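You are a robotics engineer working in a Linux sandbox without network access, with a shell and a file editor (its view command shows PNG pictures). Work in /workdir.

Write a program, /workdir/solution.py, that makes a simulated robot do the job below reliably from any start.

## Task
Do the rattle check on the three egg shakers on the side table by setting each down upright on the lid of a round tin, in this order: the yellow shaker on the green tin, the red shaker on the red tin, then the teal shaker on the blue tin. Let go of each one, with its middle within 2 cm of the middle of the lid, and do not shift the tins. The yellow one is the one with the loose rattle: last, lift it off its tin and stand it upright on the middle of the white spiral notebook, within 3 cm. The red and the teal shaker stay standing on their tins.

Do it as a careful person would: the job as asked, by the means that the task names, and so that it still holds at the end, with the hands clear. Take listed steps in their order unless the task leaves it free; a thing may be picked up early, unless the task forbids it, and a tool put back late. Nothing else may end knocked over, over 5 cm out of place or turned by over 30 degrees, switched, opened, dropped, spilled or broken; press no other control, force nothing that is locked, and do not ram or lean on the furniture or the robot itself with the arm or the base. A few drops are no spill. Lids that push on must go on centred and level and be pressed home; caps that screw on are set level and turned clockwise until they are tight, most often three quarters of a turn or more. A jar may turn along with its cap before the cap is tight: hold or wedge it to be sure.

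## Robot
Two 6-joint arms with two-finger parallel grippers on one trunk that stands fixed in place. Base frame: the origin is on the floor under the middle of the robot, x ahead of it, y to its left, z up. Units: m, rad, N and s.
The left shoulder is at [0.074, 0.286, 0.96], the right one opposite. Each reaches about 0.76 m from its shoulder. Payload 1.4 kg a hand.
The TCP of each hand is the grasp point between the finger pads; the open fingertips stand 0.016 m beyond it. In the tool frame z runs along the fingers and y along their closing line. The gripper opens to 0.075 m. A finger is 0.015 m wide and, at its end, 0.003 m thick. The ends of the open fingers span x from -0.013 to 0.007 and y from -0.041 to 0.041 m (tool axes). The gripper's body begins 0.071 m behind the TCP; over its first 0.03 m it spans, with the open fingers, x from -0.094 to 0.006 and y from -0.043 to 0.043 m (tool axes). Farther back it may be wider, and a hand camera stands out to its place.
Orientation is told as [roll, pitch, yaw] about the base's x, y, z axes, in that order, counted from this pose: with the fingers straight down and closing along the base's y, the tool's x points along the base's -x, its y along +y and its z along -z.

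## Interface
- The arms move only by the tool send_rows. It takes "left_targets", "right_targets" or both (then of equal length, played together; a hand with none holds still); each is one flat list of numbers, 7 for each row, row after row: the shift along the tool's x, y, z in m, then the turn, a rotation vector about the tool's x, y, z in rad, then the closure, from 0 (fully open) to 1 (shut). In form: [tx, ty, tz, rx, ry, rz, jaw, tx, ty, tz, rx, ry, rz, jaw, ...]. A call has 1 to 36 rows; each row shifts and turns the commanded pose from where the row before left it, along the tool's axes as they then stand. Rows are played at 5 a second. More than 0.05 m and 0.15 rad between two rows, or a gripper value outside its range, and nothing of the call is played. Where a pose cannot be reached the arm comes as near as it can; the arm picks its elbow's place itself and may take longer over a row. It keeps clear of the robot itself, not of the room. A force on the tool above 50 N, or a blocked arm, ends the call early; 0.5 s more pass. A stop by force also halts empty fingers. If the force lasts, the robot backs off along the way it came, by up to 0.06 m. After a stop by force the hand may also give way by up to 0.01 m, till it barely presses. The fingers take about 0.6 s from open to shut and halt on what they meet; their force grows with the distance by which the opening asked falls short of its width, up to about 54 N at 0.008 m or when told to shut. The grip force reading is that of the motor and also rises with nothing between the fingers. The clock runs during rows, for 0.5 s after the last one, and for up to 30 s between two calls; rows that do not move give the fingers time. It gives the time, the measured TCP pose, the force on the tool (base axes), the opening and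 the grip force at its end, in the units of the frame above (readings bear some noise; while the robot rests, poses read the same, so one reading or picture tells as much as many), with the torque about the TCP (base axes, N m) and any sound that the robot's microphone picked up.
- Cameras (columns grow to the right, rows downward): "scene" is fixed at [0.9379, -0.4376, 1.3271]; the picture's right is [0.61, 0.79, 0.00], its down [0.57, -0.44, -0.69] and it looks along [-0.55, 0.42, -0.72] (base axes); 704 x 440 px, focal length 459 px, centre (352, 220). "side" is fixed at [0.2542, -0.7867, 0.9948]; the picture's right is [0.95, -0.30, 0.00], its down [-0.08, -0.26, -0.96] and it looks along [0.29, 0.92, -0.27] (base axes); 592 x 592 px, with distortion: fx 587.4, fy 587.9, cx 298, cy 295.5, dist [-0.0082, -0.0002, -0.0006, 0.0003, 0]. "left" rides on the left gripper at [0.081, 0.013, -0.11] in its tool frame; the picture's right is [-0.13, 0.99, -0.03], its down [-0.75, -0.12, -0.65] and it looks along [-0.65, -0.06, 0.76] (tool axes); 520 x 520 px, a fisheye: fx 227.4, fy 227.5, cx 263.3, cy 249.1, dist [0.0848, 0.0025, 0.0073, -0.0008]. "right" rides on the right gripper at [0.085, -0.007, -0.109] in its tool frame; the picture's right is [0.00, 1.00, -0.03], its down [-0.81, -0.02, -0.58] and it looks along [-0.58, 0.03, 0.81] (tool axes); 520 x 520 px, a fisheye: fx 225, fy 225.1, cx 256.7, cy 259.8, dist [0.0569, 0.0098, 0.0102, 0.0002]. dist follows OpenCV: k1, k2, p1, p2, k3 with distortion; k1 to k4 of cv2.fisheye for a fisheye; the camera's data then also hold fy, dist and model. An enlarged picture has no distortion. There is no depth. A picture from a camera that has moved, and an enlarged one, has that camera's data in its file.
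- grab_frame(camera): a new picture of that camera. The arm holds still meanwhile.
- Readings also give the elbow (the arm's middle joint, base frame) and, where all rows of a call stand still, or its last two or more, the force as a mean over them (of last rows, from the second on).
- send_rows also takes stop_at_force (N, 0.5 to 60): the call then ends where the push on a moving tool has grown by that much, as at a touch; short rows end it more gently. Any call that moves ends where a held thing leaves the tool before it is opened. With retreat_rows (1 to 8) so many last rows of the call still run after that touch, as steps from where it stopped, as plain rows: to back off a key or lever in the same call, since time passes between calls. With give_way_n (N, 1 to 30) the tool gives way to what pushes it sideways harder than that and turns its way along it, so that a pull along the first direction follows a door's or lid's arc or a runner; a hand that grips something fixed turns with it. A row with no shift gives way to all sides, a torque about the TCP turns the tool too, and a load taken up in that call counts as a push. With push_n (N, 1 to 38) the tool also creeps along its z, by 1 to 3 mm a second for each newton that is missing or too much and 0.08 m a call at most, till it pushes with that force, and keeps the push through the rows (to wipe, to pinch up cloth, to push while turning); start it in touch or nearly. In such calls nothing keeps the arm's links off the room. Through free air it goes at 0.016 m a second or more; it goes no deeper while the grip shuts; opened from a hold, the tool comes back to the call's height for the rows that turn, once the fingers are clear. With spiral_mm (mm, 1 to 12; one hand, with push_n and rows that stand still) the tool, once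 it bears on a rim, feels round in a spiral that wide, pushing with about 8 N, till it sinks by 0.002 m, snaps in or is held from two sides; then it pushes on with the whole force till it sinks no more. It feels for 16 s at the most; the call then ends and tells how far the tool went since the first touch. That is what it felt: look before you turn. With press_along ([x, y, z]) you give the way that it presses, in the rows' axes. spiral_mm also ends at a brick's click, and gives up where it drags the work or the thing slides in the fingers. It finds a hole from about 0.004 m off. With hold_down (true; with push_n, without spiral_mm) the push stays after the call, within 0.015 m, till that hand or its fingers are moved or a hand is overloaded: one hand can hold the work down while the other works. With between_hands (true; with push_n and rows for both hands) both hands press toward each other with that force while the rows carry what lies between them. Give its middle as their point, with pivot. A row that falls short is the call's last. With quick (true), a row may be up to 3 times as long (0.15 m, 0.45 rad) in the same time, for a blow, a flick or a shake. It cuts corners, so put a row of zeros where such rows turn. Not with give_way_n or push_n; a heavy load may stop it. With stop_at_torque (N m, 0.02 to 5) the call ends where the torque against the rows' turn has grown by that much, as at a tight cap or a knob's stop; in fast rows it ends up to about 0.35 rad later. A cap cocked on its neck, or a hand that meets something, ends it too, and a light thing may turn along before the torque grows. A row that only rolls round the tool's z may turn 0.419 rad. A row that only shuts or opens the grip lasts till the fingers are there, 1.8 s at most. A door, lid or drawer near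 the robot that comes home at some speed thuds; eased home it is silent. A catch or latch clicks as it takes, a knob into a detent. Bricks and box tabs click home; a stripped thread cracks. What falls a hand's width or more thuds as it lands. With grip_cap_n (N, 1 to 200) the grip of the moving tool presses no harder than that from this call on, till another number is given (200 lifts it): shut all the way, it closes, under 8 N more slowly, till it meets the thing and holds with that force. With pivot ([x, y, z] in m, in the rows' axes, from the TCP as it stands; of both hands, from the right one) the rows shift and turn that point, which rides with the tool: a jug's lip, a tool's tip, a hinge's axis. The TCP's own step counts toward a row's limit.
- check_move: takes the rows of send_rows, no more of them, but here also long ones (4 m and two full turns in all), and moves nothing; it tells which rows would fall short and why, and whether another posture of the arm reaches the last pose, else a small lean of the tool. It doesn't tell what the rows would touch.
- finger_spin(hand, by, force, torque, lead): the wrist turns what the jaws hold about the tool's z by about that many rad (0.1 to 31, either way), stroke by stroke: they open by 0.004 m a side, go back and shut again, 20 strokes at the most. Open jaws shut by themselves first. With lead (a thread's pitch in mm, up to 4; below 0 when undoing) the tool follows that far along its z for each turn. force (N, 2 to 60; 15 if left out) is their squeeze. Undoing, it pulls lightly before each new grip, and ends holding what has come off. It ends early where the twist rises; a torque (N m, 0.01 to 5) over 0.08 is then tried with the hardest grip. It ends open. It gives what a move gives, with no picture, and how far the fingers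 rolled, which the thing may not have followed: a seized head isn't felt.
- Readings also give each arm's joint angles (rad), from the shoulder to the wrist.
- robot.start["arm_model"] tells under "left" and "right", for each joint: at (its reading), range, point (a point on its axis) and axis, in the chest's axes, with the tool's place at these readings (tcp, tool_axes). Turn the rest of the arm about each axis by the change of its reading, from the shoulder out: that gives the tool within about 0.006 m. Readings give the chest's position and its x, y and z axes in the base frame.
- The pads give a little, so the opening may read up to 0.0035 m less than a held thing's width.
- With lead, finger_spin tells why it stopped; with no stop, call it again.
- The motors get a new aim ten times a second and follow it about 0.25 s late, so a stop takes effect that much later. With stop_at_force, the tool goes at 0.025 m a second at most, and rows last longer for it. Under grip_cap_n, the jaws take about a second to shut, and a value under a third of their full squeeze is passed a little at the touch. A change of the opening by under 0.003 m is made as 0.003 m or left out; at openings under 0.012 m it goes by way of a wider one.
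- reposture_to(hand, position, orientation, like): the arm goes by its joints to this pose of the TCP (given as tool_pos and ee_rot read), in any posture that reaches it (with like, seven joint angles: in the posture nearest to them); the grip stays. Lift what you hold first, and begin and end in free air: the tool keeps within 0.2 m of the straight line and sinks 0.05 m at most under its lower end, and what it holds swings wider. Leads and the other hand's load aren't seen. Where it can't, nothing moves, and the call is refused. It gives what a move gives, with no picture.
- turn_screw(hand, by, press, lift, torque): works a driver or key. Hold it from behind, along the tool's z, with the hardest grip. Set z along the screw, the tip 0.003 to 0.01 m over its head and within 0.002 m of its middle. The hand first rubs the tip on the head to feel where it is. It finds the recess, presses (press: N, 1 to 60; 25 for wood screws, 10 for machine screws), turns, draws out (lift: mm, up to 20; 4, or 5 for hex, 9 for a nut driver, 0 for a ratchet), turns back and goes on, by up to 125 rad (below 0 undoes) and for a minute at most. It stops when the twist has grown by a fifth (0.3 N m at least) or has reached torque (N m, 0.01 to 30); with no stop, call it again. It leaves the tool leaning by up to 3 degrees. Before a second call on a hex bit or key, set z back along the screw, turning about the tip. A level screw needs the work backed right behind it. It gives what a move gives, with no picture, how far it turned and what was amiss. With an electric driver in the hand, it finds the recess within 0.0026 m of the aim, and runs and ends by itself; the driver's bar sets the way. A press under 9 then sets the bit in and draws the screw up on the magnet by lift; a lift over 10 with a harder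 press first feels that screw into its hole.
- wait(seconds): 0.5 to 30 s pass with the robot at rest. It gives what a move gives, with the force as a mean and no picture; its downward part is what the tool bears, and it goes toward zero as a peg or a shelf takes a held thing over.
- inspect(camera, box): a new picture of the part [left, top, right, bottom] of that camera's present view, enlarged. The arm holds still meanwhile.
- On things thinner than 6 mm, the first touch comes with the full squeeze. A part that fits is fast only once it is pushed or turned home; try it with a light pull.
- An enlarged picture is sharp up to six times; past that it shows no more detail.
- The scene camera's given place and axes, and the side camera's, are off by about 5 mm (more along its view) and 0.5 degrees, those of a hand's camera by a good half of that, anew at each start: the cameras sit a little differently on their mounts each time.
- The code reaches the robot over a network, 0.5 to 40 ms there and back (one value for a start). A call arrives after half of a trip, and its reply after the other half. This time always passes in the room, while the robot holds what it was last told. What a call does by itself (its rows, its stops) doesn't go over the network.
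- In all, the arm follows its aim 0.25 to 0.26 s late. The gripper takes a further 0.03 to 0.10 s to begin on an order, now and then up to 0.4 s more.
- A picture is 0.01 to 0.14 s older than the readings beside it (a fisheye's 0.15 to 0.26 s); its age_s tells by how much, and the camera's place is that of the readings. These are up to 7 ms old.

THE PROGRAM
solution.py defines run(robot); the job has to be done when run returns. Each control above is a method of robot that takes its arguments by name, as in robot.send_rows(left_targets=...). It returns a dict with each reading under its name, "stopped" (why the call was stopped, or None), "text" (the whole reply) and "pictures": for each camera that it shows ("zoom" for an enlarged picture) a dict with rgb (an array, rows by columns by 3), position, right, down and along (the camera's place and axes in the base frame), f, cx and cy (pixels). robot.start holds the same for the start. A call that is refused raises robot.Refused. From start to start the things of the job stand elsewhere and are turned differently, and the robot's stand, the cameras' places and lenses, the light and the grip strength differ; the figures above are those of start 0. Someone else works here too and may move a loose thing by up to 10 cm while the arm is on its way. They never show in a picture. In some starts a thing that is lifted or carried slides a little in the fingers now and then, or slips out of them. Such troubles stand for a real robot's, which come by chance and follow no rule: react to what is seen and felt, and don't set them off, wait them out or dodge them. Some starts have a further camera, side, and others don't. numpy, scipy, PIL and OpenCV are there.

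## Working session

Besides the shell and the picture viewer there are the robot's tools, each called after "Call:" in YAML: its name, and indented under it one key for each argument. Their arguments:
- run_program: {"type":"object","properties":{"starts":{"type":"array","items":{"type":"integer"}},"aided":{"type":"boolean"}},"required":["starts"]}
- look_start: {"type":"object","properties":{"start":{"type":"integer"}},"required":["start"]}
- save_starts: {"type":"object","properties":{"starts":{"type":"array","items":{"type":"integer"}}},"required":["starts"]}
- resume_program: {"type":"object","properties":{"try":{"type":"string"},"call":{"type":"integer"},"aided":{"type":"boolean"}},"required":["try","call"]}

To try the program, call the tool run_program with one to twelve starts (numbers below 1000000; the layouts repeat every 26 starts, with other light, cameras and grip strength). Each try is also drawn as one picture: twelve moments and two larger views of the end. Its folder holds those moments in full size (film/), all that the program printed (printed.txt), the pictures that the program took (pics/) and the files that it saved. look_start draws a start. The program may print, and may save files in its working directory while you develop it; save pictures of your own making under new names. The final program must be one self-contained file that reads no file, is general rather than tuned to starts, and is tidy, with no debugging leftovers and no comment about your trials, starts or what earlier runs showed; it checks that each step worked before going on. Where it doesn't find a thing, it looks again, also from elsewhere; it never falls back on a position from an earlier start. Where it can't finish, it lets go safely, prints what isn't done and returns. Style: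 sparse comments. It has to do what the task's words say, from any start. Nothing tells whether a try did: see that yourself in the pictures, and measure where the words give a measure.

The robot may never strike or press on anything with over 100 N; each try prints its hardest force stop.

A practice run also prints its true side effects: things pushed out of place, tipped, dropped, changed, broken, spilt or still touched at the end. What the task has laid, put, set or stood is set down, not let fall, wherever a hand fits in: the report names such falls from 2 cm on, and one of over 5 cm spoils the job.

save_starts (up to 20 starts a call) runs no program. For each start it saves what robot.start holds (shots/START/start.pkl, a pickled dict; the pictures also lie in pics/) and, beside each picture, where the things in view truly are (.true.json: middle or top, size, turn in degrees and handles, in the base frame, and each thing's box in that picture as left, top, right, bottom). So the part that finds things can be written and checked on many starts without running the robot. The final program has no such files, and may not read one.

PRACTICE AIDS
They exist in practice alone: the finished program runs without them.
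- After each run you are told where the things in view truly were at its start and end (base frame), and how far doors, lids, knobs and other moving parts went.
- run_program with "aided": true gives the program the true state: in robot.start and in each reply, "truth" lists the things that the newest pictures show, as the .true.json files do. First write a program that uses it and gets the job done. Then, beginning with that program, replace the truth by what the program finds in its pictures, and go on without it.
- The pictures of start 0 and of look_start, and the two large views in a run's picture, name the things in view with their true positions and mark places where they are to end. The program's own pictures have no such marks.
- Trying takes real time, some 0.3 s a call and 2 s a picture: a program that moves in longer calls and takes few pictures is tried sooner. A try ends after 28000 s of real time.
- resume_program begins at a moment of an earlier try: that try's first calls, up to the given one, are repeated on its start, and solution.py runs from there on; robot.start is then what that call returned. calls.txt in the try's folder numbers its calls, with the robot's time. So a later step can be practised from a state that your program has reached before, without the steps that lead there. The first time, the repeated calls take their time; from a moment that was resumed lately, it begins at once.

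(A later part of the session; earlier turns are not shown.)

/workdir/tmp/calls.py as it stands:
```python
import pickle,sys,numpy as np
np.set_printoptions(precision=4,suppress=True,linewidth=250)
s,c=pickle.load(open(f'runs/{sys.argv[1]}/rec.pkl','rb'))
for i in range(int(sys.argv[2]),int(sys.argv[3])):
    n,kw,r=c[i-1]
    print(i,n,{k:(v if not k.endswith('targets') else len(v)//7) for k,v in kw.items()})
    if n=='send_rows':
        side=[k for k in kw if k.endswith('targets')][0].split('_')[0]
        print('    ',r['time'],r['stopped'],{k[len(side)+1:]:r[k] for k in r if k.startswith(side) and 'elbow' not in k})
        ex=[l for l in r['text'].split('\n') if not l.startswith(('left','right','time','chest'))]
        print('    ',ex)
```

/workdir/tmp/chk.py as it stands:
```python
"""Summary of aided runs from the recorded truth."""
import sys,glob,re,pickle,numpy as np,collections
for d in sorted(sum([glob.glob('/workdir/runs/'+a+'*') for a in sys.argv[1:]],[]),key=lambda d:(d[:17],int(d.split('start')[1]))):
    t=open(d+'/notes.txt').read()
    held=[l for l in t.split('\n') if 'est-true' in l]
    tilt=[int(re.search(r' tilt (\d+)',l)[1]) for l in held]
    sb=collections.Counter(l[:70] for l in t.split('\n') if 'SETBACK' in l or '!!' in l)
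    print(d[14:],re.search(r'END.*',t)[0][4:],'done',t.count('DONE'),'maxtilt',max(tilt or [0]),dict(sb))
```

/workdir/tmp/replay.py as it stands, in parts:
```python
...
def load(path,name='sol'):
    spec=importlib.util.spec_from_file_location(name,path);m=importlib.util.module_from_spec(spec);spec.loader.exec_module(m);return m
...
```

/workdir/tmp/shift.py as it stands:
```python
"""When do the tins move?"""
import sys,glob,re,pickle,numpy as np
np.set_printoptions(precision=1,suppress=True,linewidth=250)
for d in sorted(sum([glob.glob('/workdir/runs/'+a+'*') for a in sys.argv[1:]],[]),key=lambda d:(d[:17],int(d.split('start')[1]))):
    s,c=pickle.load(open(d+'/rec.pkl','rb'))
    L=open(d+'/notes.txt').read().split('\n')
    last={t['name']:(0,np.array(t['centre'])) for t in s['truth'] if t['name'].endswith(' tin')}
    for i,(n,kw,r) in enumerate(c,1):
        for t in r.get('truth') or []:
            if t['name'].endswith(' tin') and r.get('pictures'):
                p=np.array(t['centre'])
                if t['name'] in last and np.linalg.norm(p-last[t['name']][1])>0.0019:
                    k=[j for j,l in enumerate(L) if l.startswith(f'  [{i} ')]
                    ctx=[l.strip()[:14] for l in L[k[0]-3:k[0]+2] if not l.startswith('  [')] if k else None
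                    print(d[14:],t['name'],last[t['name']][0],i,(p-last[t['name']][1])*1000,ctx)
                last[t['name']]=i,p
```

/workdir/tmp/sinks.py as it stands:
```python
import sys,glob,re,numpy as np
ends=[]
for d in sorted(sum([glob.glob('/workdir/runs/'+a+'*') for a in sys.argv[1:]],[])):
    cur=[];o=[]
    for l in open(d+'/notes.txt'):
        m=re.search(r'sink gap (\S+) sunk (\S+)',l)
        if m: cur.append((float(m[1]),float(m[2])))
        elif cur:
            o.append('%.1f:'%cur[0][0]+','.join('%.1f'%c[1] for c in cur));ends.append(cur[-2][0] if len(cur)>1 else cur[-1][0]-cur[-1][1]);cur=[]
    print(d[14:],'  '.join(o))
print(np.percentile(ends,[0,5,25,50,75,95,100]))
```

Call:
run_program:
  starts: [52,58,67,70,74,75,62,60]
  aided: true

```text
start 52: the program ran to its end; ended at 136 s after 122 calls; force stops 0; side effects: none; picture: runs/017_start52/film.png
truly, at the start (base frame, m): egg shaker middle [0.517, -0.203, 0.654], turned -44.0 degrees; flux tin middle [0.596, -0.127, 0.636], turned -66.0 degrees; egg shaker middle [0.604, -0.293, 0.654], turned -35.0 degrees; tip cleaner tin middle [0.688, -0.215, 0.636], turned -67.0 degrees; egg shaker middle [0.585, 0.084, 0.654], turned -47.0 degrees; fader grease tin middle [0.684, -0.016, 0.636], turned -35.0 degrees; spiral notebook middle [0.441, -0.042, 0.631], turned -43.0 degrees
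truly, at the end (base frame, m): egg shaker middle [0.432, -0.049, 0.667], turned -10.0 degrees; flux tin middle [0.597, -0.126, 0.636], turned -66.0 degrees; egg shaker middle [0.69, -0.215, 0.678], turned -25.0 degrees; tip cleaner tin middle [0.689, -0.215, 0.636], turned -67.0 degrees; egg shaker middle [0.678, -0.013, 0.678], turned -57.0 degrees; fader grease tin middle [0.686, -0.017, 0.636], turned -35.0 degrees; spiral notebook middle [0.441, -0.042, 0.631], turned -43.0 degrees
truly, parts that move: booth microphone plug latch turns from 0 (shut) to 11 (open) degrees: -0 at the start, -0 to -0 on the way, -0 at the end

start 58: the program ran to its end; ended at 131 s after 119 calls; force stops 0; side effects: none; picture: runs/017_start58/film.png
truly, at the start (base frame, m): egg shaker middle [0.478, -0.147, 0.584], turned -6.0 degrees; flux tin middle [0.551, -0.088, 0.568], turned -155.0 degrees; egg shaker middle [0.625, -0.309, 0.584], turned 120.0 degrees; tip cleaner tin middle [0.595, -0.197, 0.568], turned 164.0 degrees; egg shaker middle [0.509, 0.102, 0.584], turned -165.0 degrees; fader grease tin middle [0.64, -0.068, 0.568], turned 150.0 degrees; spiral notebook middle [0.378, -0.007, 0.563], turned -51.0 degrees; booth microphone plug latch middle [0.669, -0.426, 0.577], turned to -0.0 degrees (shut 0.0, open 11.0); booth microphone plug middle [0.662, -0.432, 0.567], turned -24.0 degrees
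truly, at the end (base frame, m): egg shaker middle [0.38, -0.01, 0.596], turned 19.0 degrees; flux tin middle [0.551, -0.088, 0.568], turned -155.0 degrees; egg shaker middle [0.588, -0.198, 0.605], turned 130.0 degrees; tip cleaner tin middle [0.595, -0.197, 0.568], turned 164.0 degrees; egg shaker middle [0.635, -0.07, 0.605], turned -180.0 degrees; fader grease tin middle [0.64, -0.068, 0.568], turned 151.0 degrees; spiral notebook middle [0.378, -0.007, 0.563], turned -51.0 degrees
truly, parts that move: booth microphone plug latch turns from 0 (shut) to 11 (open) degrees: -0 at the start, -0 to -0 on the way, -0 at the end

start 67: the program ran to its end; ended at 125 s after 109 calls; force stops 0; side effects: none; picture: runs/017_start67/film.png
truly, at the start (base frame, m): egg shaker middle [0.571, -0.168, 0.648], turned 173.0 degrees; flux tin middle [0.65, -0.093, 0.63], turned -174.0 degrees; egg shaker middle [0.675, -0.302, 0.648], turned -13.0 degrees; tip cleaner tin middle [0.724, -0.204, 0.63], turned -85.0 degrees; egg shaker middle [0.597, 0.135, 0.648], turned -44.0 degrees; fader grease tin middle [0.71, 0.014, 0.63], turned 18.0 degrees; spiral notebook middle [0.466, 0.027, 0.625], turned -44.0 degrees
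truly, at the end (base frame, m): egg shaker middle [0.465, 0.026, 0.661], turned -162.0 degrees; flux tin middle [0.655, -0.091, 0.63], turned -174.0 degrees; egg shaker middle [0.721, -0.204, 0.672], turned -3.0 degrees; tip cleaner tin middle [0.724, -0.204, 0.63], turned -85.0 degrees; egg shaker middle [0.697, 0.02, 0.672], turned -54.0 degrees; fader grease tin middle [0.711, 0.013, 0.63], turned 18.0 degrees; spiral notebook middle [0.466, 0.027, 0.625], turned -44.0 degrees
truly, parts that move: booth microphone plug latch turns from 0 (shut) to 11 (open) degrees: -0 at the start, -0 to -0 on the way, -0 at the end

start 70: the program ran to its end; ended at 121 s after 109 calls; force stops 0; side effects: none; picture: runs/017_start70/film.png
truly, at the start (base frame, m): egg shaker middle [0.473, -0.13, 0.604], turned 25.0 degrees; flux tin middle [0.532, -0.026, 0.587], turned 168.0 degrees; egg shaker middle [0.586, -0.19, 0.604], turned 29.0 degrees; tip cleaner tin middle [0.685, -0.151, 0.587], turned 5.0 degrees; egg shaker middle [0.533, 0.124, 0.604], turned 48.0 degrees; fader grease tin middle [0.674, 0.036, 0.587], turned 100.0 degrees; spiral notebook middle [0.399, 0.047, 0.582], turned -49.0 degrees
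truly, at the end (base frame, m): egg shaker middle [0.398, 0.047, 0.616], turned 30.0 degrees; flux tin middle [0.533, -0.025, 0.587], turned 168.0 degrees; egg shaker middle [0.687, -0.151, 0.626], turned 28.0 degrees; tip cleaner tin middle [0.685, -0.151, 0.587], turned 5.0 degrees; egg shaker middle [0.669, 0.039, 0.626], turned 18.0 degrees; fader grease tin middle [0.677, 0.035, 0.587], turned 100.0 degrees; spiral notebook middle [0.399, 0.047, 0.582], turned -49.0 degrees
truly, parts that move: booth microphone plug latch turns from 0 (shut) to 11 (open) degrees: -0 at the start, -0 to -0 on the way, -0 at the end

start 74: the program ran to its end; ended at 187 s after 165 calls; force stops 0; side effects: none; picture: runs/017_start74/film.png
truly, at the start (base frame, m): egg shaker middle [0.448, -0.115, 0.586], turned -23.0 degrees; flux tin middle [0.581, -0.033, 0.57], turned -56.0 degrees; egg shaker middle [0.575, -0.242, 0.586], turned -48.0 degrees; tip cleaner tin middle [0.593, -0.138, 0.57], turned -108.0 degrees; egg shaker middle [0.523, 0.12, 0.586], turned -115.0 degrees; fader grease tin middle [0.668, -0.002, 0.57], turned -45.0 degrees; spiral notebook middle [0.403, 0.028, 0.565], turned -51.0 degrees; booth microphone plug latch middle [0.68, -0.357, 0.58], turned to -0.0 degrees (shut 0.0, open 11.0); booth microphone plug middle [0.677, -0.364, 0.568], turned -19.0 degrees
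truly, at the end (base frame, m): egg shaker middle [0.409, 0.02, 0.598], turned -8.0 degrees; flux tin middle [0.579, -0.034, 0.57], turned -56.0 degrees; egg shaker middle [0.593, -0.137, 0.608], turned -39.0 degrees; tip cleaner tin middle [0.593, -0.138, 0.57], turned -108.0 degrees; egg shaker middle [0.657, 0.003, 0.608], turned -131.0 degrees; fader grease tin middle [0.668, -0.002, 0.57], turned -45.0 degrees; spiral notebook middle [0.403, 0.028, 0.565], turned -51.0 degrees
truly, parts that move: booth microphone plug latch turns from 0 (shut) to 11 (open) degrees: -0 at the start, -0 to -0 on the way, -0 at the end

start 75: the program ran to its end; ended at 130 s after 111 calls; force stops 0; side effects: none; picture: runs/017_start75/film.png
truly, at the start (base frame, m): egg shaker middle [0.574, -0.133, 0.641], turned 39.0 degrees; flux tin middle [0.643, -0.104, 0.623], turned 97.0 degrees; egg shaker middle [0.69, -0.323, 0.641], turned 115.0 degrees; tip cleaner tin middle [0.738, -0.133, 0.623], turned 51.0 degrees; egg shaker middle [0.601, 0.082, 0.641], turned -113.0 degrees; fader grease tin middle [0.705, 0.029, 0.623], turned -127.0 degrees; spiral notebook middle [0.439, -0.023, 0.618], turned 122.0 degrees
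truly, at the end (base frame, m): egg shaker middle [0.439, -0.024, 0.653], turned 53.0 degrees; flux tin middle [0.645, -0.104, 0.623], turned 97.0 degrees; egg shaker middle [0.728, -0.135, 0.663], turned 125.0 degrees; tip cleaner tin middle [0.738, -0.133, 0.623], turned 51.0 degrees; egg shaker middle [0.699, 0.032, 0.663], turned -113.0 degrees; fader grease tin middle [0.707, 0.028, 0.623], turned -127.0 degrees; spiral notebook middle [0.439, -0.023, 0.618], turned 122.0 degrees
truly, parts that move: booth microphone plug latch turns from 0 (shut) to 11 (open) degrees: -0 at the start, -0 to -0 on the way, -0 at the end

start 62: the program ran to its end; ended at 128 s after 108 calls; force stops 0; side effects: none; picture: runs/017_start62/film.png
truly, at the start (base frame, m): egg shaker middle [0.509, -0.133, 0.622], turned -113.0 degrees; flux tin middle [0.616, -0.065, 0.604], turned -156.0 degrees; egg shaker middle [0.604, -0.308, 0.622], turned -100.0 degrees; tip cleaner tin middle [0.678, -0.144, 0.604], turned 11.0 degrees; egg shaker middle [0.564, 0.111, 0.622], turned -42.0 degrees; fader grease tin middle [0.697, -0.014, 0.604], turned 85.0 degrees; spiral notebook middle [0.427, -0.005, 0.599], turned -44.0 degrees
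truly, at the end (base frame, m): egg shaker middle [0.429, -0.008, 0.634], turned -94.0 degrees; flux tin middle [0.615, -0.065, 0.604], turned -155.0 degrees; egg shaker middle [0.674, -0.142, 0.644], turned -85.0 degrees; tip cleaner tin middle [0.678, -0.144, 0.604], turned 11.0 degrees; egg shaker middle [0.69, -0.011, 0.644], turned -51.0 degrees; fader grease tin middle [0.697, -0.014, 0.604], turned 85.0 degrees; spiral notebook middle [0.427, -0.005, 0.599], turned -44.0 degrees
truly, parts that move: booth microphone plug latch turns from 0 (shut) to 11 (open) degrees: -0 at the start, -0 to -0 on the way, -0 at the end

start 60: the program ran to its end; ended at 134 s after 112 calls; force stops 0; side effects: none; picture: runs/017_start60/film.png
truly, at the start (base frame, m): egg shaker middle [0.464, -0.104, 0.587], turned -68.0 degrees; flux tin middle [0.564, 0.021, 0.571], turned -150.0 degrees; egg shaker middle [0.559, -0.145, 0.587], turned 169.0 degrees; tip cleaner tin middle [0.665, -0.046, 0.571], turned -160.0 degrees; egg shaker middle [0.53, 0.159, 0.587], turned -118.0 degrees; fader grease tin middle [0.688, 0.085, 0.571], turned -15.0 degrees; spiral notebook middle [0.385, 0.052, 0.566], turned -43.0 degrees
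truly, at the end (base frame, m): egg shaker middle [0.383, 0.048, 0.599], turned -63.0 degrees; flux tin middle [0.564, 0.021, 0.571], turned -150.0 degrees; egg shaker middle [0.657, -0.049, 0.608], turned 174.0 degrees; tip cleaner tin middle [0.665, -0.046, 0.571], turned -160.0 degrees; egg shaker middle [0.68, 0.087, 0.608], turned -103.0 degrees; fader grease tin middle [0.688, 0.085, 0.571], turned -15.0 degrees; spiral notebook middle [0.385, 0.052, 0.566], turned -43.0 degrees; booth microphone plug middle [0.689, -0.222, 0.585], turned -34.0 degrees
truly, parts that move: booth microphone plug latch turns from 0 (shut) to 11 (open) degrees: -0 at the start, -0 to -0 on the way, -0 at the end
```

```bash
cd /workdir && python3 tmp/chk.py 017; python3 tmp/shift.py 017; python3 tmp/sinks.py 017; grep -h "tips" runs/017*/notes.txt | tr -d '\n'; echo; awk '/^  \[14 /{f=1} /^  \[25 /{f=0} f' runs/017_start67/notes.txt | cut -c1-210 | head -12; python3 tmp/calls.py 017_start67 13 22 | grep -v '^     \[\]' | sed -e 's/"joints allow.*//' -e "s/'ft_torque[^]]*], //";  for s in 52 74 58; do grep -E "SETBACK|found|PLAN|!!|DONE" runs/017_start$s/notes.txt | cut -c1-180; done
```

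```text
017_start52 time 136.2 calls 122 cpu 24 done 4 maxtilt 5 {'SETBACK the yellow shaker is no longer as it was': 1}
017_start58 time 130.8 calls 119 cpu 21 done 4 maxtilt 3 {}
017_start60 time 133.6 calls 112 cpu 17 done 4 maxtilt 5 {}
017_start62 time 128.3 calls 108 cpu 18 done 4 maxtilt 8 {}
017_start67 time 124.8 calls 109 cpu 18 done 4 maxtilt 3 {}
017_start70 time 120.7 calls 109 cpu 15 done 4 maxtilt 6 {}
017_start74 time 186.7 calls 165 cpu 32 done 4 maxtilt 3 {'SETBACK the hand does not settle over the blue tin': 1}
017_start75 time 130.1 calls 111 cpu 17 done 4 maxtilt 9 {}
017_start52 fader grease tin 75 80 [ 2. -1.  0.] ['sink gap 1.7 s', 'sink gap -0.5 ', 'held 0.78 0.28', 'down [ 5.5 -3.']
017_start67 flux tin 16 21 [4. 2. 0.] ['sink gap 0.2 s', 'sink gap 0.7 s', 'held 0.81 0.7 ', 'down [-0.5 -0.']
017_start70 fader grease tin 68 73 [ 3. -1.  0.] ['sink gap -0.4 ', 'sink gap -0.5 ', 'held 0.78 0.25', 'down [ 5.  -2.']
017_start74 flux tin 127 129 [-2. -1.  0.] ['down [ 9.9 -4.', 'tips 15.0', "DONE ('teal sh"]
017_start75 fader grease tin 70 76 [ 2. -1.  0.] ['sink gap 0.3 s', 'sink gap 0.1 s', 'held 0.77 0.4 ', 'down [ 7.1 -2.']
017_start52 2.4:0.2,0.7,0.1  2.7:2.5,0.5,0.2  1.7:2.2,-0.7  7.0:-0.4,0.5,2.9,2.5,1.8
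017_start58 0.5:0.3,0.3  18.2:1.1,2.3,2.8,1.0,5.0,3.2,2.8,0.1  2.7:1.9,1.3,0.1  2.4:1.6,0.2,0.1
017_start60 1.5:0.7,0.7  4.5:0.1,3.9,0.2  4.1:2.5,1.5,0.3  1.3:0.6,1.9
017_start62 0.9:0.4,0.5  0.9:0.3,0.3  3.5:1.5,0.8,0.4  0.9:0.4,0.4
017_start67 0.2:-0.5,0.4  2.2:-0.9,3.6  1.3:1.5,-0.1  2.5:1.0,2.2,-0.2
017_start70 2.6:0.3,2.0,0.5  3.2:1.9,1.1,0.0  -0.4:0.1,0.0  3.3:2.4,0.7,0.1
017_start74 1.4:0.7,0.5  0.9:0.4,0.2  1.6:0.5,1.7  1.7:0.2,1.3  2.6:0.3,0.2,0.2
017_start75 9.9:-0.8,3.0,6.9,0.7,-0.2  1.2:-0.4,0.9  4.8:4.5,0.2,-0.4  1.6:1.7,0.3
[-0.4   0.2   0.9   1.3   1.7   3.28  4.4 ]
   tips 14.9   tips 11.5   tips 12.4   tips 13.3   tips 8.2   tips 7.5   tips 6.1   tips 10.4   tips 6.5   tips 10.1   tips 16.9   tips 6.0   tips 10.8   tips 10.5   tips 17.8   tips 13.2   tips 12.2   tips 12.1   tips 19.9   tips 7.4   tips 10.1   tips 10.5   tips 10.1   tips 9.6   tips 16.8   tips 8.1   tips 7.4   tips 15.0   tips 12.3   tips 11.3   tips 23.4   tips 18.2   tips 6.9
  [14 t18.8] look ts,rt?,gt z70 off [4. 1. 2.] dh3.2 sc 1.046 1.055 | egg [0.65, -0.096, 0.69] tilt 2 up 42.0 est-true [0.2 2.1 2.4] esttilt 3
   lower lack [  0.5   3.4 -18.2] deg [-0.  -0.4  0.5]
   held 0.79 0.75 [-0.3  0.2 -0.9] 0.0461
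  [16 t20.1] look ts,gt,rt? z65 off [4. 1. 3.] dh3.3 sc 1.045 1.055 | egg [0.651, -0.094, 0.685] tilt 3 up 37.0 est-true [0.1 2.8 2.2] esttilt 3
   lower lack [ -0.6   0.7 -12.8] deg [-0.2  0.2  0.3]
   sink gap 0.2 sunk -0.5 [ 0.6469 -0.0913  0.6715] [ 2.1 -0.9  4.8]
   sink gap 0.7 sunk 0.4 [ 0.6491 -0.0903  0.6711] [6.2 0.8 7.4]
   held 0.81 0.7 [-0.1  0.1 -1. ] 0.0461
  [21 t24.5] look ts,gt?,rt? z52 off [4. 1. 2.] dh3.0 sc 1.045 1.055 | egg [0.652, -0.092, 0.672] tilt 3 up 24.0 est-true [0.1 2.7 2.1] esttilt 4
   down [-0.5 -0.7  0.1] offset [ 0.  0. -0.]
   tips 12.2
  [23 t26.7] look ts,ys,gt?,rt? z52 off [3. 1. 2.] dh3.1 sc 1.044 1.054 | egg [0.654, -0.091, 0.672] tilt 0 up 24.0
13 send_rows {'right_targets': 12}
     18.8 None {'tool_pos': [0.6469, -0.0949, 0.6893], 'ee_rot': [-0.002, -0.644, 0.331], 'wrist_force': [-8.2, -2.4, 1.5], 'gripper_width': 0.0461, 'gripper_force': 16.6, 'joint angles': [0.337, 1.396, 0.0, 0.813, 0.288, 1.578, 0.005], 
14 grab_frame {'camera': 'right'}
15 send_rows {'right_targets': 2}
     20.1 None {'tool_pos': [0.6474, -0.0921, 0.6836], 'ee_rot': [-0.002, -0.653, 0.335], 'wrist_force': [-3.6, -1.3, 2.0], 'gripper_width': 0.0461, 'gripper_force': 15.9, 'joint angles': [0.34, 1.412, 0.0, 0.808, 0.269, 1.578, 0.005], 
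16 grab_frame {'camera': 'right'}
17 send_rows {'right_targets': 3}
     21.6 None {'tool_pos': [0.6443, -0.0921, 0.671], 'ee_rot': [-0.002, -0.64, 0.337], 'wrist_force': [-6.9, -1.7, 3.4], 'gripper_width': 0.0461, 'gripper_force': 16.5, 'joint angles': [0.344, 1.443, 0.0, 0.792, 0.267, 1.578, 0.005], 
18 send_rows {'right_targets': 2}
     22.5 None {'tool_pos': [0.6469, -0.0913, 0.6715], 'ee_rot': [-0.002, -0.646, 0.337], 'wrist_force': [4.3, 1.1, -1.2], 'gripper_width': 0.0461, 'gripper_force': 16.3, 'joint angles': [0.342, 1.456, 0.0, 0.766, 0.276, 1.578, 0.005], 
19 send_rows {'right_targets': 2}
     23.4 None {'tool_pos': [0.6491, -0.0903, 0.6711], 'ee_rot': [-0.002, -0.661, 0.337], 'wrist_force': [4.4, 1.2, -0.3], 'gripper_width': 0.0461, 'gripper_force': 16.5, 'joint angles': [0.344, 1.454, 0.0, 0.778, 0.248, 1.578, 0.005], 
20 send_rows {'right_targets': 3}
     24.5 None {'tool_pos': [0.6492, -0.0903, 0.6713], 'ee_rot': [-0.001, -0.663, 0.337], 'wrist_force': [1.5, 1.1, -0.8], 'gripper_width': 0.0461, 'gripper_force': 16.6, 'joint angles': [0.344, 1.45, 0.0, 0.785, 0.243, 1.578, 0.005], 
21 grab_frame {'camera': 'right'}
PLAN yellow shaker green tin None [0. 0. 1.] right tilt 32 place tilt 32 [-4.3  0.   0.6]
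SETBACK the yellow shaker is no longer as it was
  [7 t9.7] found rs,bt,ts,ys,rt,gt,nn z137 off [ 6.  2. 10.] dh4.4 sc 1.048 1.057 | egg [0.554, -0.26, 0.654] tilt 0 est tilt 0 on table err [7.7 3.  3.7] up 0.5
PLAN yellow shaker green tin None [0. 0. 1.] right tilt 32 place tilt 32 [-4.4  0.   0.6]
DONE ('yellow shaker', 'green tin')
PLAN red shaker red tin None [0. 0. 1.] right tilt 44 place tilt 44 [-5.4  0.   1.4]
DONE ('red shaker', 'red tin')
PLAN teal shaker blue tin None [0. 0. 1.] left tilt 48 place tilt 54 [-5.8  0.   1.7]
DONE ('teal shaker', 'blue tin')
PLAN yellow shaker notebook None [0. 0. 1.] right tilt 32 place tilt 32 [-4.4  0.   0.6]
DONE ('yellow shaker', 'notebook')
PLAN yellow shaker green tin None [0. 0. 1.] right tilt 32 place tilt 32 [-4.1  0.   1.1]
DONE ('yellow shaker', 'green tin')
PLAN red shaker red tin None [0. 0. 1.] right tilt 32 place tilt 32 [-4.1  0.   1. ]
DONE ('red shaker', 'red tin')
PLAN teal shaker blue tin None [0. 0. 1.] left tilt 46 place tilt 49 [-5.3  0.   1.9]
SETBACK the hand does not settle over the blue tin
  [104 t113.9] found ts,rs?,ys,gt?,rt,bt,nn z145 off [-14.  16. -19.] dh-9.0 sc 0.977 0.985 | egg [0.531, 0.121, 0.586] tilt 0 est tilt 0 on table err [-15.    9.6  -8.6] up -0.0
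PLAN teal shaker blue tin None [0. 0. 1.] left tilt 50 place tilt 53 [-2.1  0.   5.7]
DONE ('teal shaker', 'blue tin')
PLAN yellow shaker notebook None [0. 0. 1.] right tilt 30 place tilt 30 [-4.   0.   0.8]
DONE ('yellow shaker', 'notebook')
PLAN yellow shaker green tin None [0. 0. 1.] right tilt 32 place tilt 32 [-4.1  0.   1.1]
DONE ('yellow shaker', 'green tin')
PLAN red shaker red tin None [0. 0. 1.] right tilt 32 place tilt 32 [-4.1  0.   1.1]
  [59 t61.4] found rs,ys,rt,ts,gt?,bt,nn z143 off [ 3. -0.  2.] dh-1.1 sc 0.955 0.960 | egg [0.588, -0.198, 0.605] tilt 0 est tilt 0 on red tin err [ 6.2  1.9 -1.2] up 21.0
DONE ('red shaker', 'red tin')
PLAN teal shaker blue tin None [0. 0. 1.] right tilt 38 place tilt 41 [-4.6  0.   1.4]
DONE ('teal shaker', 'blue tin')
PLAN yellow shaker notebook None [0. 0. 1.] right tilt 30 place tilt 30 [-3.9  0.   1. ]
DONE ('yellow shaker', 'notebook')
```

```bash
cd /workdir && awk '/DONE \(.red/{f=1} /DONE \(.teal/{f=0} f' runs/017_start74/notes.txt | cut -c1-190 | sed -e 's/ | egg//' 
```

```text
DONE ('red shaker', 'red tin')
   plans [np.float64(2.6)]
PLAN teal shaker blue tin None [0. 0. 1.] left tilt 46 place tilt 49 [-5.3  0.   1.9]
  park right [ 0.4039 -0.1936  0.9199]
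   route 0.2 [array([ 0.575, -0.128,  0.142]), array([ 0.404, -0.194,  0.369]), array([ 0.404, -0.194,  0.369])]
   route 0.2 [array([0.35 , 0.175, 0.327]), array([0.498, 0.135, 0.115]), array([0.498, 0.135, 0.115])]
  [53 t64.9] look ts?,ys,gt? z108 off [-17.  16. -15.] dh-5.3 sc 0.968 0.979 [0.523, 0.12, 0.586] tilt 0 up -0.0
   take lack [60.   6.3 57.8] deg [ 1.1 -0.5  0. ]
  [55 t66.8] look rs?,ys?,ts? z78 off [-17.  15. -15.] dh-5.2 sc 0.969 0.979 [0.523, 0.12, 0.586] tilt 0 up -0.0
   take lack [36.7  4.3 38.8] deg [ 0.5 -0.3  0.4]
  [57 t68.9] look rs?,ts? z50 off [-18.  15. -15.] dh-5.3 sc 0.969 0.979 [0.523, 0.12, 0.586] tilt 0 up -0.0
   take lack [18.3  0.3 16.9] deg [0.  0.1 0.2]
  [59 t70.6] look rs?,ts? z34 off [-18.  15. -15.] dh-5.5 sc 0.969 0.980 [0.523, 0.12, 0.586] tilt 0 up -0.0
   take lack [ 6.3 -0.3  7. ] deg [-0.1  0.1  0.1]
  [61 t72.2] look ts?,rs? z23 off [-19.  16. -15.] dh-5.6 sc 0.969 0.980 [0.523, 0.12, 0.586] tilt 0 up -0.0
   take lack [-0.8 -0.1 -0.9] deg [-0.2 -0.   0.1]
   held 0.72 0.31 [-3.8  0.1 -0.9] 0.0416
  [63 t76.3] look ys?,rs? z23 off [-19.  16. -16.] dh-5.6 sc 0.969 0.980 [0.524, 0.121, 0.586] tilt 0 up -0.0 est-true [-21.5  11.3  -5.9] esttilt 0
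   route 2.1 [array([0.501, 0.133, 0.075]), array([0.592, 0.094, 0.075]), array([0.644, 0.01 , 0.075]), array([0.644, 0.01 , 0.063])]
   held 0.78 0.32 [-4.4 -0.3 -0.6] 0.0416
  [65 t81.0] look ys?,bt? z59 off [-21.  20. -26.] dh-6.4 sc 0.972 0.983 [0.653, 0.009, 0.622] tilt 2 up 36.0 est-true [-12.6   6.7  -6.4] esttilt 3
   lower lack [  8.4  -7.7 -13.6] deg [-0.3 -0.1 -0.4]
   held 0.79 0.36 [-4.4 -0.3 -0.5] 0.0416
  [67 t82.7] look ys?,gt?,bt? z57 off [-25.  21. -29.] dh-6.9 sc 0.973 0.983 [0.657, 0.006, 0.62] tilt 2 up 34.0 est-true [-11.4   6.   -7. ] esttilt 3
   lower lack [  4.5  -5.1 -11.6] deg [-0.5 -0.2 -0.3]
   held 0.81 0.36 [-4.5 -0.1 -0.2] 0.0416
  [69 t84.1] look ys,gt?,bt? z57 off [-26.  22. -30.] dh-7.0 sc 0.973 0.983 [0.655, 0.005, 0.619] tilt 2 up 33.0 est-true [-9.8  4.7 -6.8] esttilt 2
   lower lack [  5.8  -3.4 -11. ] deg [-0.6 -0.4 -0.1]
   held 0.75 0.26 [-4.8 -0.2 -0.1] 0.0414
  [71 t85.5] look rs?,ys?,gt? z45 off [-27.  22. -31.] dh-7.3 sc 0.974 0.983 [0.65, 0.007, 0.608] tilt 0 up 22.0 est-true [-10.5   5.7  -7.3] esttilt 2
   lower lack [11.8 -7.   0.1] deg [-0.7 -1.2  0.1]
   held 0.8 0.32 [-4.5 -0.  -0.3] 0.0414
  [73 t87.0] look ys?,bt?,gt? z51 off [-27.  22. -31.] dh-7.4 sc 0.974 0.983 [0.65, 0.006, 0.614] tilt 0 up 28.0 est-true [-12.1   6.2  -7.7] esttilt 1
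   lower lack [14.2 -6.6 -5.7] deg [-1.1 -2.   0.2]
   held 0.8 0.32 [-4.7 -0.1 -0.1] 0.0414
  [75 t88.4] look rs?,ys,bt?,gt? z58 off [-26.  22. -30.] dh-7.5 sc 0.974 0.983 [0.65, 0.004, 0.62] tilt 1 up 34.0 est-true [-10.6   6.1  -6.8] esttilt 1
   lower lack [ 12.9  -4.7 -12.6] deg [-0.9 -2.   0.2]
   held 0.8 0.32 [-4.6 -0.2 -0.4] 0.0414
  [77 t89.7] look ys,bt?,gt? z58 off [-26.  21. -30.] dh-7.5 sc 0.974 0.983 [0.65, 0.004, 0.62] tilt 1 up 34.0 est-true [-10.8   6.1  -6.7] esttilt 1
   lower lack [ 13.2  -4.7 -12.8] deg [-0.8 -2.   0.2]
   held 0.79 0.31 [-4.6 -0.2 -0.2] 0.0414
  [79 t91.0] look ys,bt?,gt? z58 off [-27.  21. -30.] dh-7.5 sc 0.974 0.983 [0.65, 0.004, 0.62] tilt 1 up 34.0 est-true [-10.5   6.   -6.8] esttilt 1
   lower lack [ 13.   -4.7 -12.7] deg [-0.8 -1.9  0.2]
   held 0.79 0.32 [-4.6 -0.2 -0.2] 0.0414
  [81 t92.3] look ys,bt?,gt? z58 off [-27.  20. -30.] dh-7.5 sc 0.974 0.983 [0.65, 0.004, 0.62] tilt 1 up 34.0 est-true [-10.6   6.1  -7. ] esttilt 1
   lower lack [ 13.1  -4.8 -12.5] deg [-0.8 -1.9  0.2]
   held 0.8 0.32 [-4.7 -0.2 -0.2] 0.0414
  [83 t93.7] look rs?,ys,bt?,gt? z58 off [-27.  20. -30.] dh-7.5 sc 0.974 0.983 [0.65, 0.004, 0.62] tilt 0 up 34.0 est-true [-10.5   6.2  -7. ] esttilt 1
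   lower lack [ 13.   -4.8 -12.5] deg [-0.9 -1.9  0.1]
   held 0.8 0.34 [-4.6 -0.  -0.2] 0.0414
  [85 t95.0] look rs?,ys,bt?,gt? z58 off [-28.  19. -30.] dh-7.5 sc 0.974 0.983 [0.65, 0.004, 0.62] tilt 0 up 34.0 est-true [-10.4   6.3  -7. ] esttilt 1
   lower lack [ 13.   -4.9 -12.4] deg [-0.9 -1.9  0.2]
   held 0.79 0.31 [-4.6 -0.2 -0.3] 0.0414
  [87 t96.2] look ys,bt?,gt? z58 off [-28.  19. -30.] dh-7.5 sc 0.974 0.983 [0.65, 0.004, 0.62] tilt 0 up 34.0 est-true [-10.5   6.3  -6.9] esttilt 1
   lower lack [ 13.1  -4.8 -12.5] deg [-0.9 -1.9  0.2]
   held 0.8 0.35 [-4.7 -0.1 -0.2] 0.0414
  [89 t97.5] look ys,gt?,bt? z62 off [-29.  19. -32.] dh-7.5 sc 0.974 0.983 [0.654, 0.003, 0.626] tilt 0 up 40.0 est-true [-12.3   6.5  -9.2] esttilt 1
SETBACK the hand does not settle over the blue tin
   held 0.8 0.35 [-4.5 -0.3 -0.4] 0.0414
  [90 t97.5] look ys,gt?,bt? z64 off [-28.  18. -30.] dh-7.5 sc 0.974 0.983 [0.654, 0.003, 0.626] tilt 0 up 40.0 est-true [-11.4   5.8  -6.8] esttilt 2
   route 2.4 [array([0.64 , 0.01 , 0.075]), array([0.593, 0.093, 0.075]), array([0.506, 0.132, 0.075]), array([0.506, 0.132, 0.042])]
   held 0.8 0.37 [-4.  -0.5 -1.1] 0.0412
  [92 t102.2] look rs,gt z50 off [-19.  17. -20.] dh-9.0 sc 0.976 0.985 [0.537, 0.117, 0.612] tilt 2 up 26.0 est-true [-20.4  13.5  -8.5] esttilt 1
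   lower lack [ -8.7   0.4 -25.9] deg [ 0.4  1.  -0.5]
   held 0.8 0.35 [-4.1 -0.4 -0.9] 0.0412
  [94 t103.8] look rs z36 off [-20.  18. -20.] dh-9.0 sc 0.976 0.985 [0.531, 0.119, 0.599] tilt 2 up 13.0 est-true [-20.9  14.5  -9.3] esttilt 0
   lower lack [ -1.7  -2.8 -12.3] deg [ 0.   0.1 -0.7]
   sink gap 1.6 sunk 0.5 [0.5271 0.1151 0.5946] [0.9 1.3 4.3]
   sink gap 1.1 sunk 1.7 [0.5262 0.1156 0.5929] [2.8 0.8 5.6]
   held 0.75 0.29 [-4.8 -0.6 -0.4] 0.0412
  [99 t108.4] look rs? z24 off [-19.  20. -20.] dh-8.9 sc 0.976 0.984 [0.531, 0.12, 0.587] tilt 2 up 1.0 est-true [-20.8  12.8  -9.5] esttilt 0
   down [-1.7 -2.2 -0. ] offset [ 0. -0. -0.]
   tips 7.4
  [101 t110.5] look rs?,ts? z25 off [-19.  20. -20.] dh-8.9 sc 0.976 0.984 [0.531, 0.121, 0.586] tilt 0 up -0.0
   axis teal shaker 2 tilt 0 heading 0 fit 0.84 flipped 0.00 upright 0.84
   book scene 0.86 [0.392  0.0303]
   book left 0.0 None
  [104 t113.9] all ts,rs?,ys,gt?,rt,bt,nn z145 off [-14.  16. -19.] dh-9.0 sc 0.977 0.985 [0.531, 0.121, 0.586] tilt 0 up -0.0
  [104 t113.9] found ts,rs?,ys,gt?,rt,bt,nn z145 off [-14.  16. -19.] dh-9.0 sc 0.977 0.985 [0.531, 0.121, 0.586] tilt 0 est tilt 0 on table err [-15.    9.6  -8.6] up -0.0
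   plans [np.float64(4.3)]
PLAN teal shaker blue tin None [0. 0. 1.] left tilt 50 place tilt 53 [-2.1  0.   5.7]
   route 0.2 [array([0.515, 0.131, 0.145]), array([0.511, 0.133, 0.119]), array([0.511, 0.133, 0.119])]
  [106 t120.2] look rs?,ys,ts?,gt? z125 off [-13.  14. -20.] dh-8.9 sc 0.977 0.985 [0.531, 0.121, 0.586] tilt 0 up -0.0
   take lack [77.8  1.1 56.3] deg [ 0.2  0.7 -0.4]
  [108 t122.2] look rs?,ys?,ts z92 off [-14.  15. -19.] dh-8.9 sc 0.977 0.985 [0.531, 0.121, 0.586] tilt 0 up -0.0
   take lack [43.6  0.9 45. ] deg [ 0.  -0.6 -0.1]
  [110 t124.3] look ts?,rs? z63 off [-15.  15. -19.] dh-8.9 sc 0.977 0.985 [0.531, 0.121, 0.586] tilt 0 up -0.0
   take lack [25.8  0.4 21.8] deg [ 0.  -0.2  0.1]
  [112 t126.4] look ys?,rs?,ts? z38 off [-15.  15. -20.] dh-8.8 sc 0.977 0.985 [0.531, 0.121, 0.586] tilt 0 up -0.0
   take lack [5.7 0.7 6.3] deg [0.1 0.1 0.1]
  [114 t128.0] look rs?,ts? z29 off [-15.  15. -20.] dh-8.7 sc 0.977 0.985 [0.531, 0.121, 0.586] tilt 0 up -0.0
   take lack [ 0.3  0.2 -0.9] deg [0.1 0.1 0.1]
   held 0.77 0.35 [ 0.2 -0.2  2.9] 0.0412
  [116 t132.1] look rs? z29 off [-15.  15. -20.] dh-8.7 sc 0.977 0.985 [0.531, 0.122, 0.586] tilt 0 up -0.0 est-true [-16.6   9.8  -8.4] esttilt 0
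   route 1.6 [array([0.513, 0.133, 0.05 ]), array([0.599, 0.094, 0.055]), array([0.646, 0.011, 0.081]), array([0.646, 0.011, 0.081])]
   held 0.75 0.38 [ 0.4 -0.1  2.8] 0.0412
  [118 t136.4] look ys?,gt?,bt? z78 off [-16.  19. -28.] dh-9.1 sc 0.977 0.986 [0.659, 0.008, 0.634] tilt 2 up 48.0 est-true [-11.5   8.1  -8. ] esttilt 3
   lower lack [  0.4  -5.8 -26.6] deg [-0.  -0.4 -0.5]
   held 0.78 0.33 [ 0.5 -0.3  2.6] 0.0412
  [120 t137.8] look ys?,gt?,bt? z63 off [-18.  20. -29.] dh-9.2 sc 0.978 0.985 [0.657, 0.004, 0.62] tilt 2 up 34.0 est-true [-11.    7.8  -9. ] esttilt 3
   lower lack [  2.   -1.5 -11.6] deg [-0.1 -0.3 -0.1]
   sink gap 1.7 sunk 0.2 [ 0.6641 -0.0082  0.6317] [2.5 1.  7.3]
   sink gap 1.5 sunk 1.3 [ 0.6634 -0.0081  0.6304] [3.4 0.4 9. ]
   held 0.78 0.28 [ 0.8 -0.2  2.5] 0.0412
  [125 t142.3] look ys?,bt?,gt? z52 off [-20.  20. -30.] dh-9.4 sc 0.978 0.985 [0.656, 0.004, 0.608] tilt 2 up 22.0 est-true [-10.7   7.   -8.5] esttilt 2
   down [ 9.9 -4.7 -0.4] offset [-7.2  3.5  0. ]
   tips 15.0
  [127 t144.1] look ys?,ts?,bt?,gt? z56 off [-20.  20. -30.] dh-9.4 sc 0.978 0.985 [0.657, 0.003, 0.608] tilt 0 up 22.0
  [129 t146.8] look ts?,rs?,ys z139 off [-13.  17. -27.] dh-10.1 sc 0.977 0.985 [0.657, 0.003, 0.608] tilt 0 up 22.0
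```

```bash
cd /workdir && python3 - <<'E'
import pickle,numpy as np
s,c=pickle.load(open('runs/017_start74/rec.pkl','rb'))
for i in (53,65,89,104,118,120,125,127,129,132):
    r=c[i-1][2]
    print(i,[(t['name'][:4],t['centre'],t.get('tilt'),t.get('yaw',t.get('turn'))) for t in r.get('truth') or [] if 'centre' in t and abs(t['centre'][0]-0.58)<0.02 and abs(t['centre'][1]+0.03)<0.02])
from PIL import Image
ims=[c[i-1][2]['pictures']['left']['rgb'] for i in (120,125,127,129)]
Image.fromarray(np.hstack(ims).astype(np.uint8)).save('tmp/v.png')
E
python3 tmp/calls.py 017_start74 124 130 | grep -v '^     \[\]' | sed -e 's/"joints allow.*//' -e "s/'ft_torque[^]]*], //"
```

```text
53 [('egg ', [0.579, -0.032, 0.608], 0, -23.0), ('flux', [0.581, -0.033, 0.57], 0, -56.0)]
65 [('egg ', [0.579, -0.032, 0.608], 0, -23.0), ('flux', [0.581, -0.033, 0.57], 0, -56.0)]
89 [('egg ', [0.579, -0.032, 0.608], 0, -23.0), ('flux', [0.581, -0.033, 0.57], 0, -56.0)]
104 [('egg ', [0.579, -0.032, 0.608], 0, -23.0), ('flux', [0.581, -0.033, 0.57], 0, -56.0)]
118 [('egg ', [0.579, -0.032, 0.608], 0, -23.0), ('flux', [0.581, -0.033, 0.57], 0, -56.0)]
120 [('egg ', [0.579, -0.032, 0.608], 0, -23.0), ('flux', [0.581, -0.033, 0.57], 0, -56.0)]
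125 [('egg ', [0.579, -0.032, 0.608], 0, -23.0), ('flux', [0.581, -0.033, 0.57], 0, -56.0)]
127 [('egg ', [0.579, -0.032, 0.608], 0, -23.0), ('flux', [0.581, -0.033, 0.57], 0, -56.0)]
129 [('egg ', [0.577, -0.033, 0.608], 0, -23.0), ('flux', [0.579, -0.034, 0.57], 0, -56.0)]
132 [('egg ', [0.577, -0.033, 0.608], 0, -23.0), ('flux', [0.579, -0.034, 0.57], 0, -56.0)]
124 send_rows {'left_targets': 3}
     142.3 None {'tool_pos': [0.6637, -0.0082, 0.6317], 'ee_rot': [-0.035, -1.002, -0.541], 'wrist_force': [-7.2, 4.2, 4.3], 'gripper_width': 0.0412, 'gripper_force': 16.1, 'joint angles': [0.447, 1.707, 0.0, 0.627, -0.19, 1.457, -0.051], 
125 grab_frame {'camera': 'left'}
126 send_rows {'left_targets': 4, 'grip_cap_n': 18}
     144.1 None {'tool_pos': [0.6666, -0.0095, 0.6353], 'ee_rot': [-0.033, -1.014, -0.543], 'wrist_force': [0.7, 0.6, 0.9], 'mean force': [-2.44, 1.47, 1.87], 'gripper_width': 0.075, 'gripper_force': 0.1, 'joint angles': [0.447, 1.71, 0.0, 0.613, -0.192, 1.457, -0.051], 
127 grab_frame {'camera': 'left'}
128 send_rows {'left_targets': 9}
     146.8 None {'tool_pos': [0.6609, -0.0071, 0.7146], 'ee_rot': [-0.04, -1.0, -0.534], 'wrist_force': [6.0, -1.2, -3.7], 'gripper_width': 0.075, 'gripper_force': 0.1, 'joint angles': [0.447, 1.388, 0.0, 0.949, -0.19, 1.457, -0.047], 
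129 grab_frame {'camera': 'left'}
```

View /workdir/tmp/v.png

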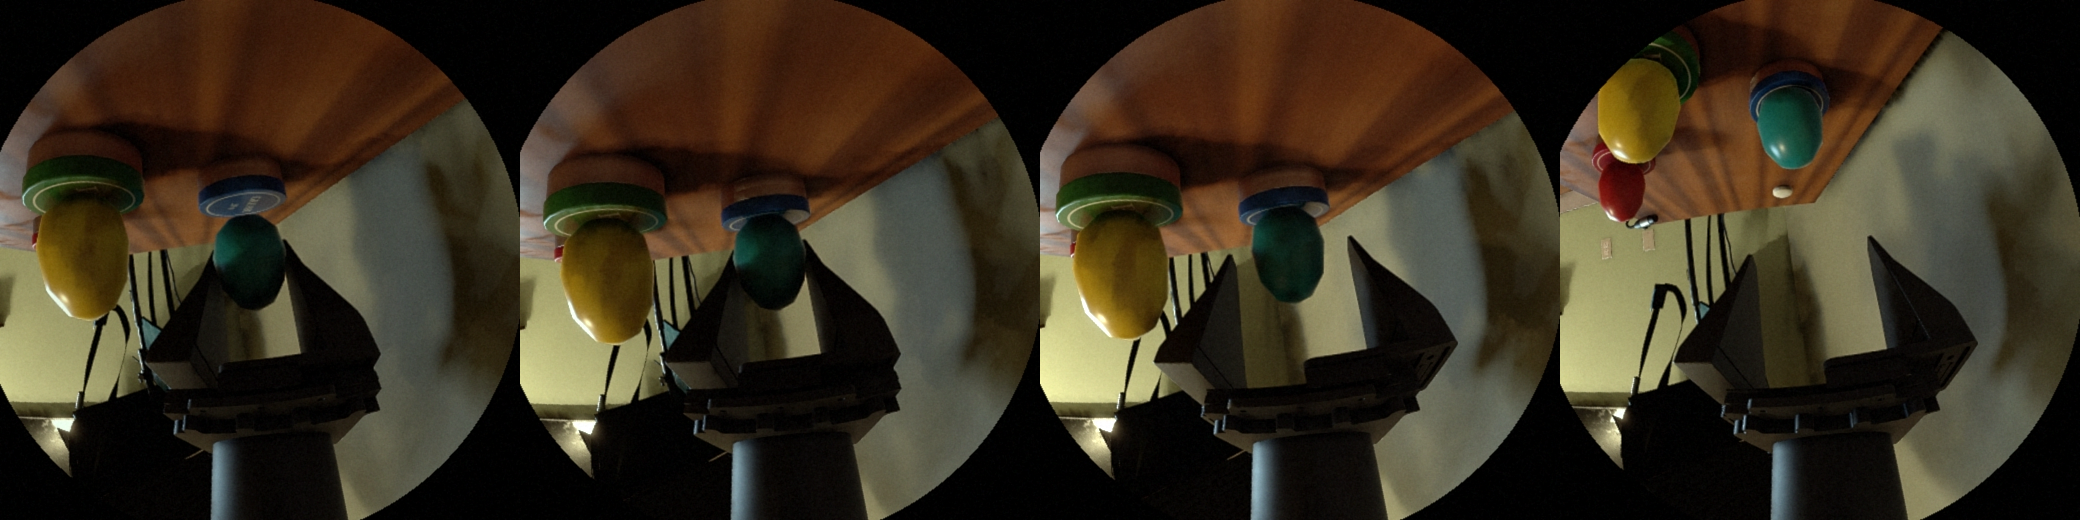

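```bash
cd /workdir && python3 - <<'E'
import pickle,numpy as np
s,c=pickle.load(open('runs/017_start74/rec.pkl','rb'))
rows=np.reshape(c[127][1]['left_targets'],(-1,7))
open('solution.py','w').write(f'''
import numpy as np
rows=np.array({rows.tolist()})
def run(robot):
    print(robot.start["left_tool_pos"],robot.start["left_joint angles"])
    for row in [rows[0]/2,rows[0]/2,rows[1]/2,rows[1]/2,*rows[2:5]]:
        r=robot.send_rows(left_targets=[float(x) for x in row])
        t=robot.grab_frame(camera="left").get("truth")
        print(round(np.linalg.norm(row[:3])*1000,1),r["left_tool_pos"],r["left_ee_rot"],r["left_joint angles"][1:5],[x["centre"] for x in t if x["name"]=="flux tin"])
''')
E
sed -n 125,130p runs/017_start74/calls.txt | cut -c1-150
```

```text
125 142.3 s grab_frame
126 144.1 s send_rows
127 144.1 s grab_frame
128 146.8 s send_rows
129 146.8 s grab_frame
130 151.6 s send_rows
```

Call:
resume_program:
  try: "runs/017_start74"
  call: 127
  aided: true

```text
start 74: the program ran to its end; ended at 150 s after 14 calls; force stops 0; side effects: none; picture: runs/018_start74/film.png
truly, at the start (base frame, m): egg shaker middle [0.448, -0.115, 0.586], turned -23.0 degrees; flux tin middle [0.581, -0.033, 0.57], turned -56.0 degrees; egg shaker middle [0.575, -0.242, 0.586], turned -48.0 degrees; tip cleaner tin middle [0.593, -0.138, 0.57], turned -108.0 degrees; egg shaker middle [0.523, 0.12, 0.586], turned -115.0 degrees; fader grease tin middle [0.668, -0.002, 0.57], turned -45.0 degrees; spiral notebook middle [0.403, 0.028, 0.565], turned -51.0 degrees; booth microphone plug latch middle [0.68, -0.357, 0.58], turned to -0.0 degrees (shut 0.0, open 11.0); booth microphone plug middle [0.677, -0.364, 0.568], turned -19.0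 degrees
truly, at the end (base frame, m): egg shaker middle [0.578, -0.032, 0.608], turned -23.0 degrees; flux tin middle [0.58, -0.034, 0.57], turned -56.0 degrees; egg shaker middle [0.593, -0.137, 0.608], turned -39.0 degrees; tip cleaner tin middle [0.593, -0.138, 0.57], turned -108.0 degrees; egg shaker middle [0.657, 0.003, 0.608], turned -131.0 degrees; fader grease tin middle [0.668, -0.002, 0.57], turned -45.0 degrees; spiral notebook middle [0.403, 0.028, 0.565], turned -51.0 degrees; earbud case middle [0.829, -0.142, 0.566], turned -44.0 degrees; booth microphone plug latch middle [0.68, -0.357, 0.58], turned to -0.0 degrees (shut 0.0, open 11.0); booth microphone plug middle [0.677, -0.364, 0.568], turned -19.0 degrees
truly, parts that move: booth microphone plug latch turns from 0 (shut) to 11 (open) degrees: -0 at the start, -0 to -0 on the way, -0 at the end
[0.6666, -0.0096, 0.6353] [0.447, 1.71, 0.0, 0.613, -0.192, 1.457, -0.051]
1.8 [0.6643, -0.0091, 0.6319] [-0.035, -1.005, -0.541] [1.71, 0.0, 0.621, -0.192] [[0.581, -0.033, 0.57]]
1.8 [0.6627, -0.0083, 0.6293] [-0.037, -1.0, -0.541] [1.709, 0.0, 0.628, -0.194] [[0.581, -0.033, 0.57]]
5.1 [0.6599, -0.0069, 0.6273] [-0.038, -0.99, -0.538] [1.702, 0.0, 0.649, -0.195] [[0.58, -0.034, 0.57]]
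5.1 [0.6595, -0.0066, 0.6331] [-0.04, -0.988, -0.538] [1.672, 0.0, 0.686, -0.199] [[0.58, -0.034, 0.57]]
15.3 [0.659, -0.0068, 0.6477] [-0.04, -0.988, -0.536] [1.607, 0.0, 0.763, -0.211] [[0.58, -0.034, 0.57]]
18.1 [0.6589, -0.0063, 0.665] [-0.042, -0.986, -0.534] [1.538, 0.0, 0.834, -0.213] [[0.58, -0.034, 0.57]]
18.1 [0.6604, -0.0071, 0.6857] [-0.04, -0.997, -0.536] [1.475, 0.0, 0.887, -0.213] [[0.58, -0.034, 0.57]]
```

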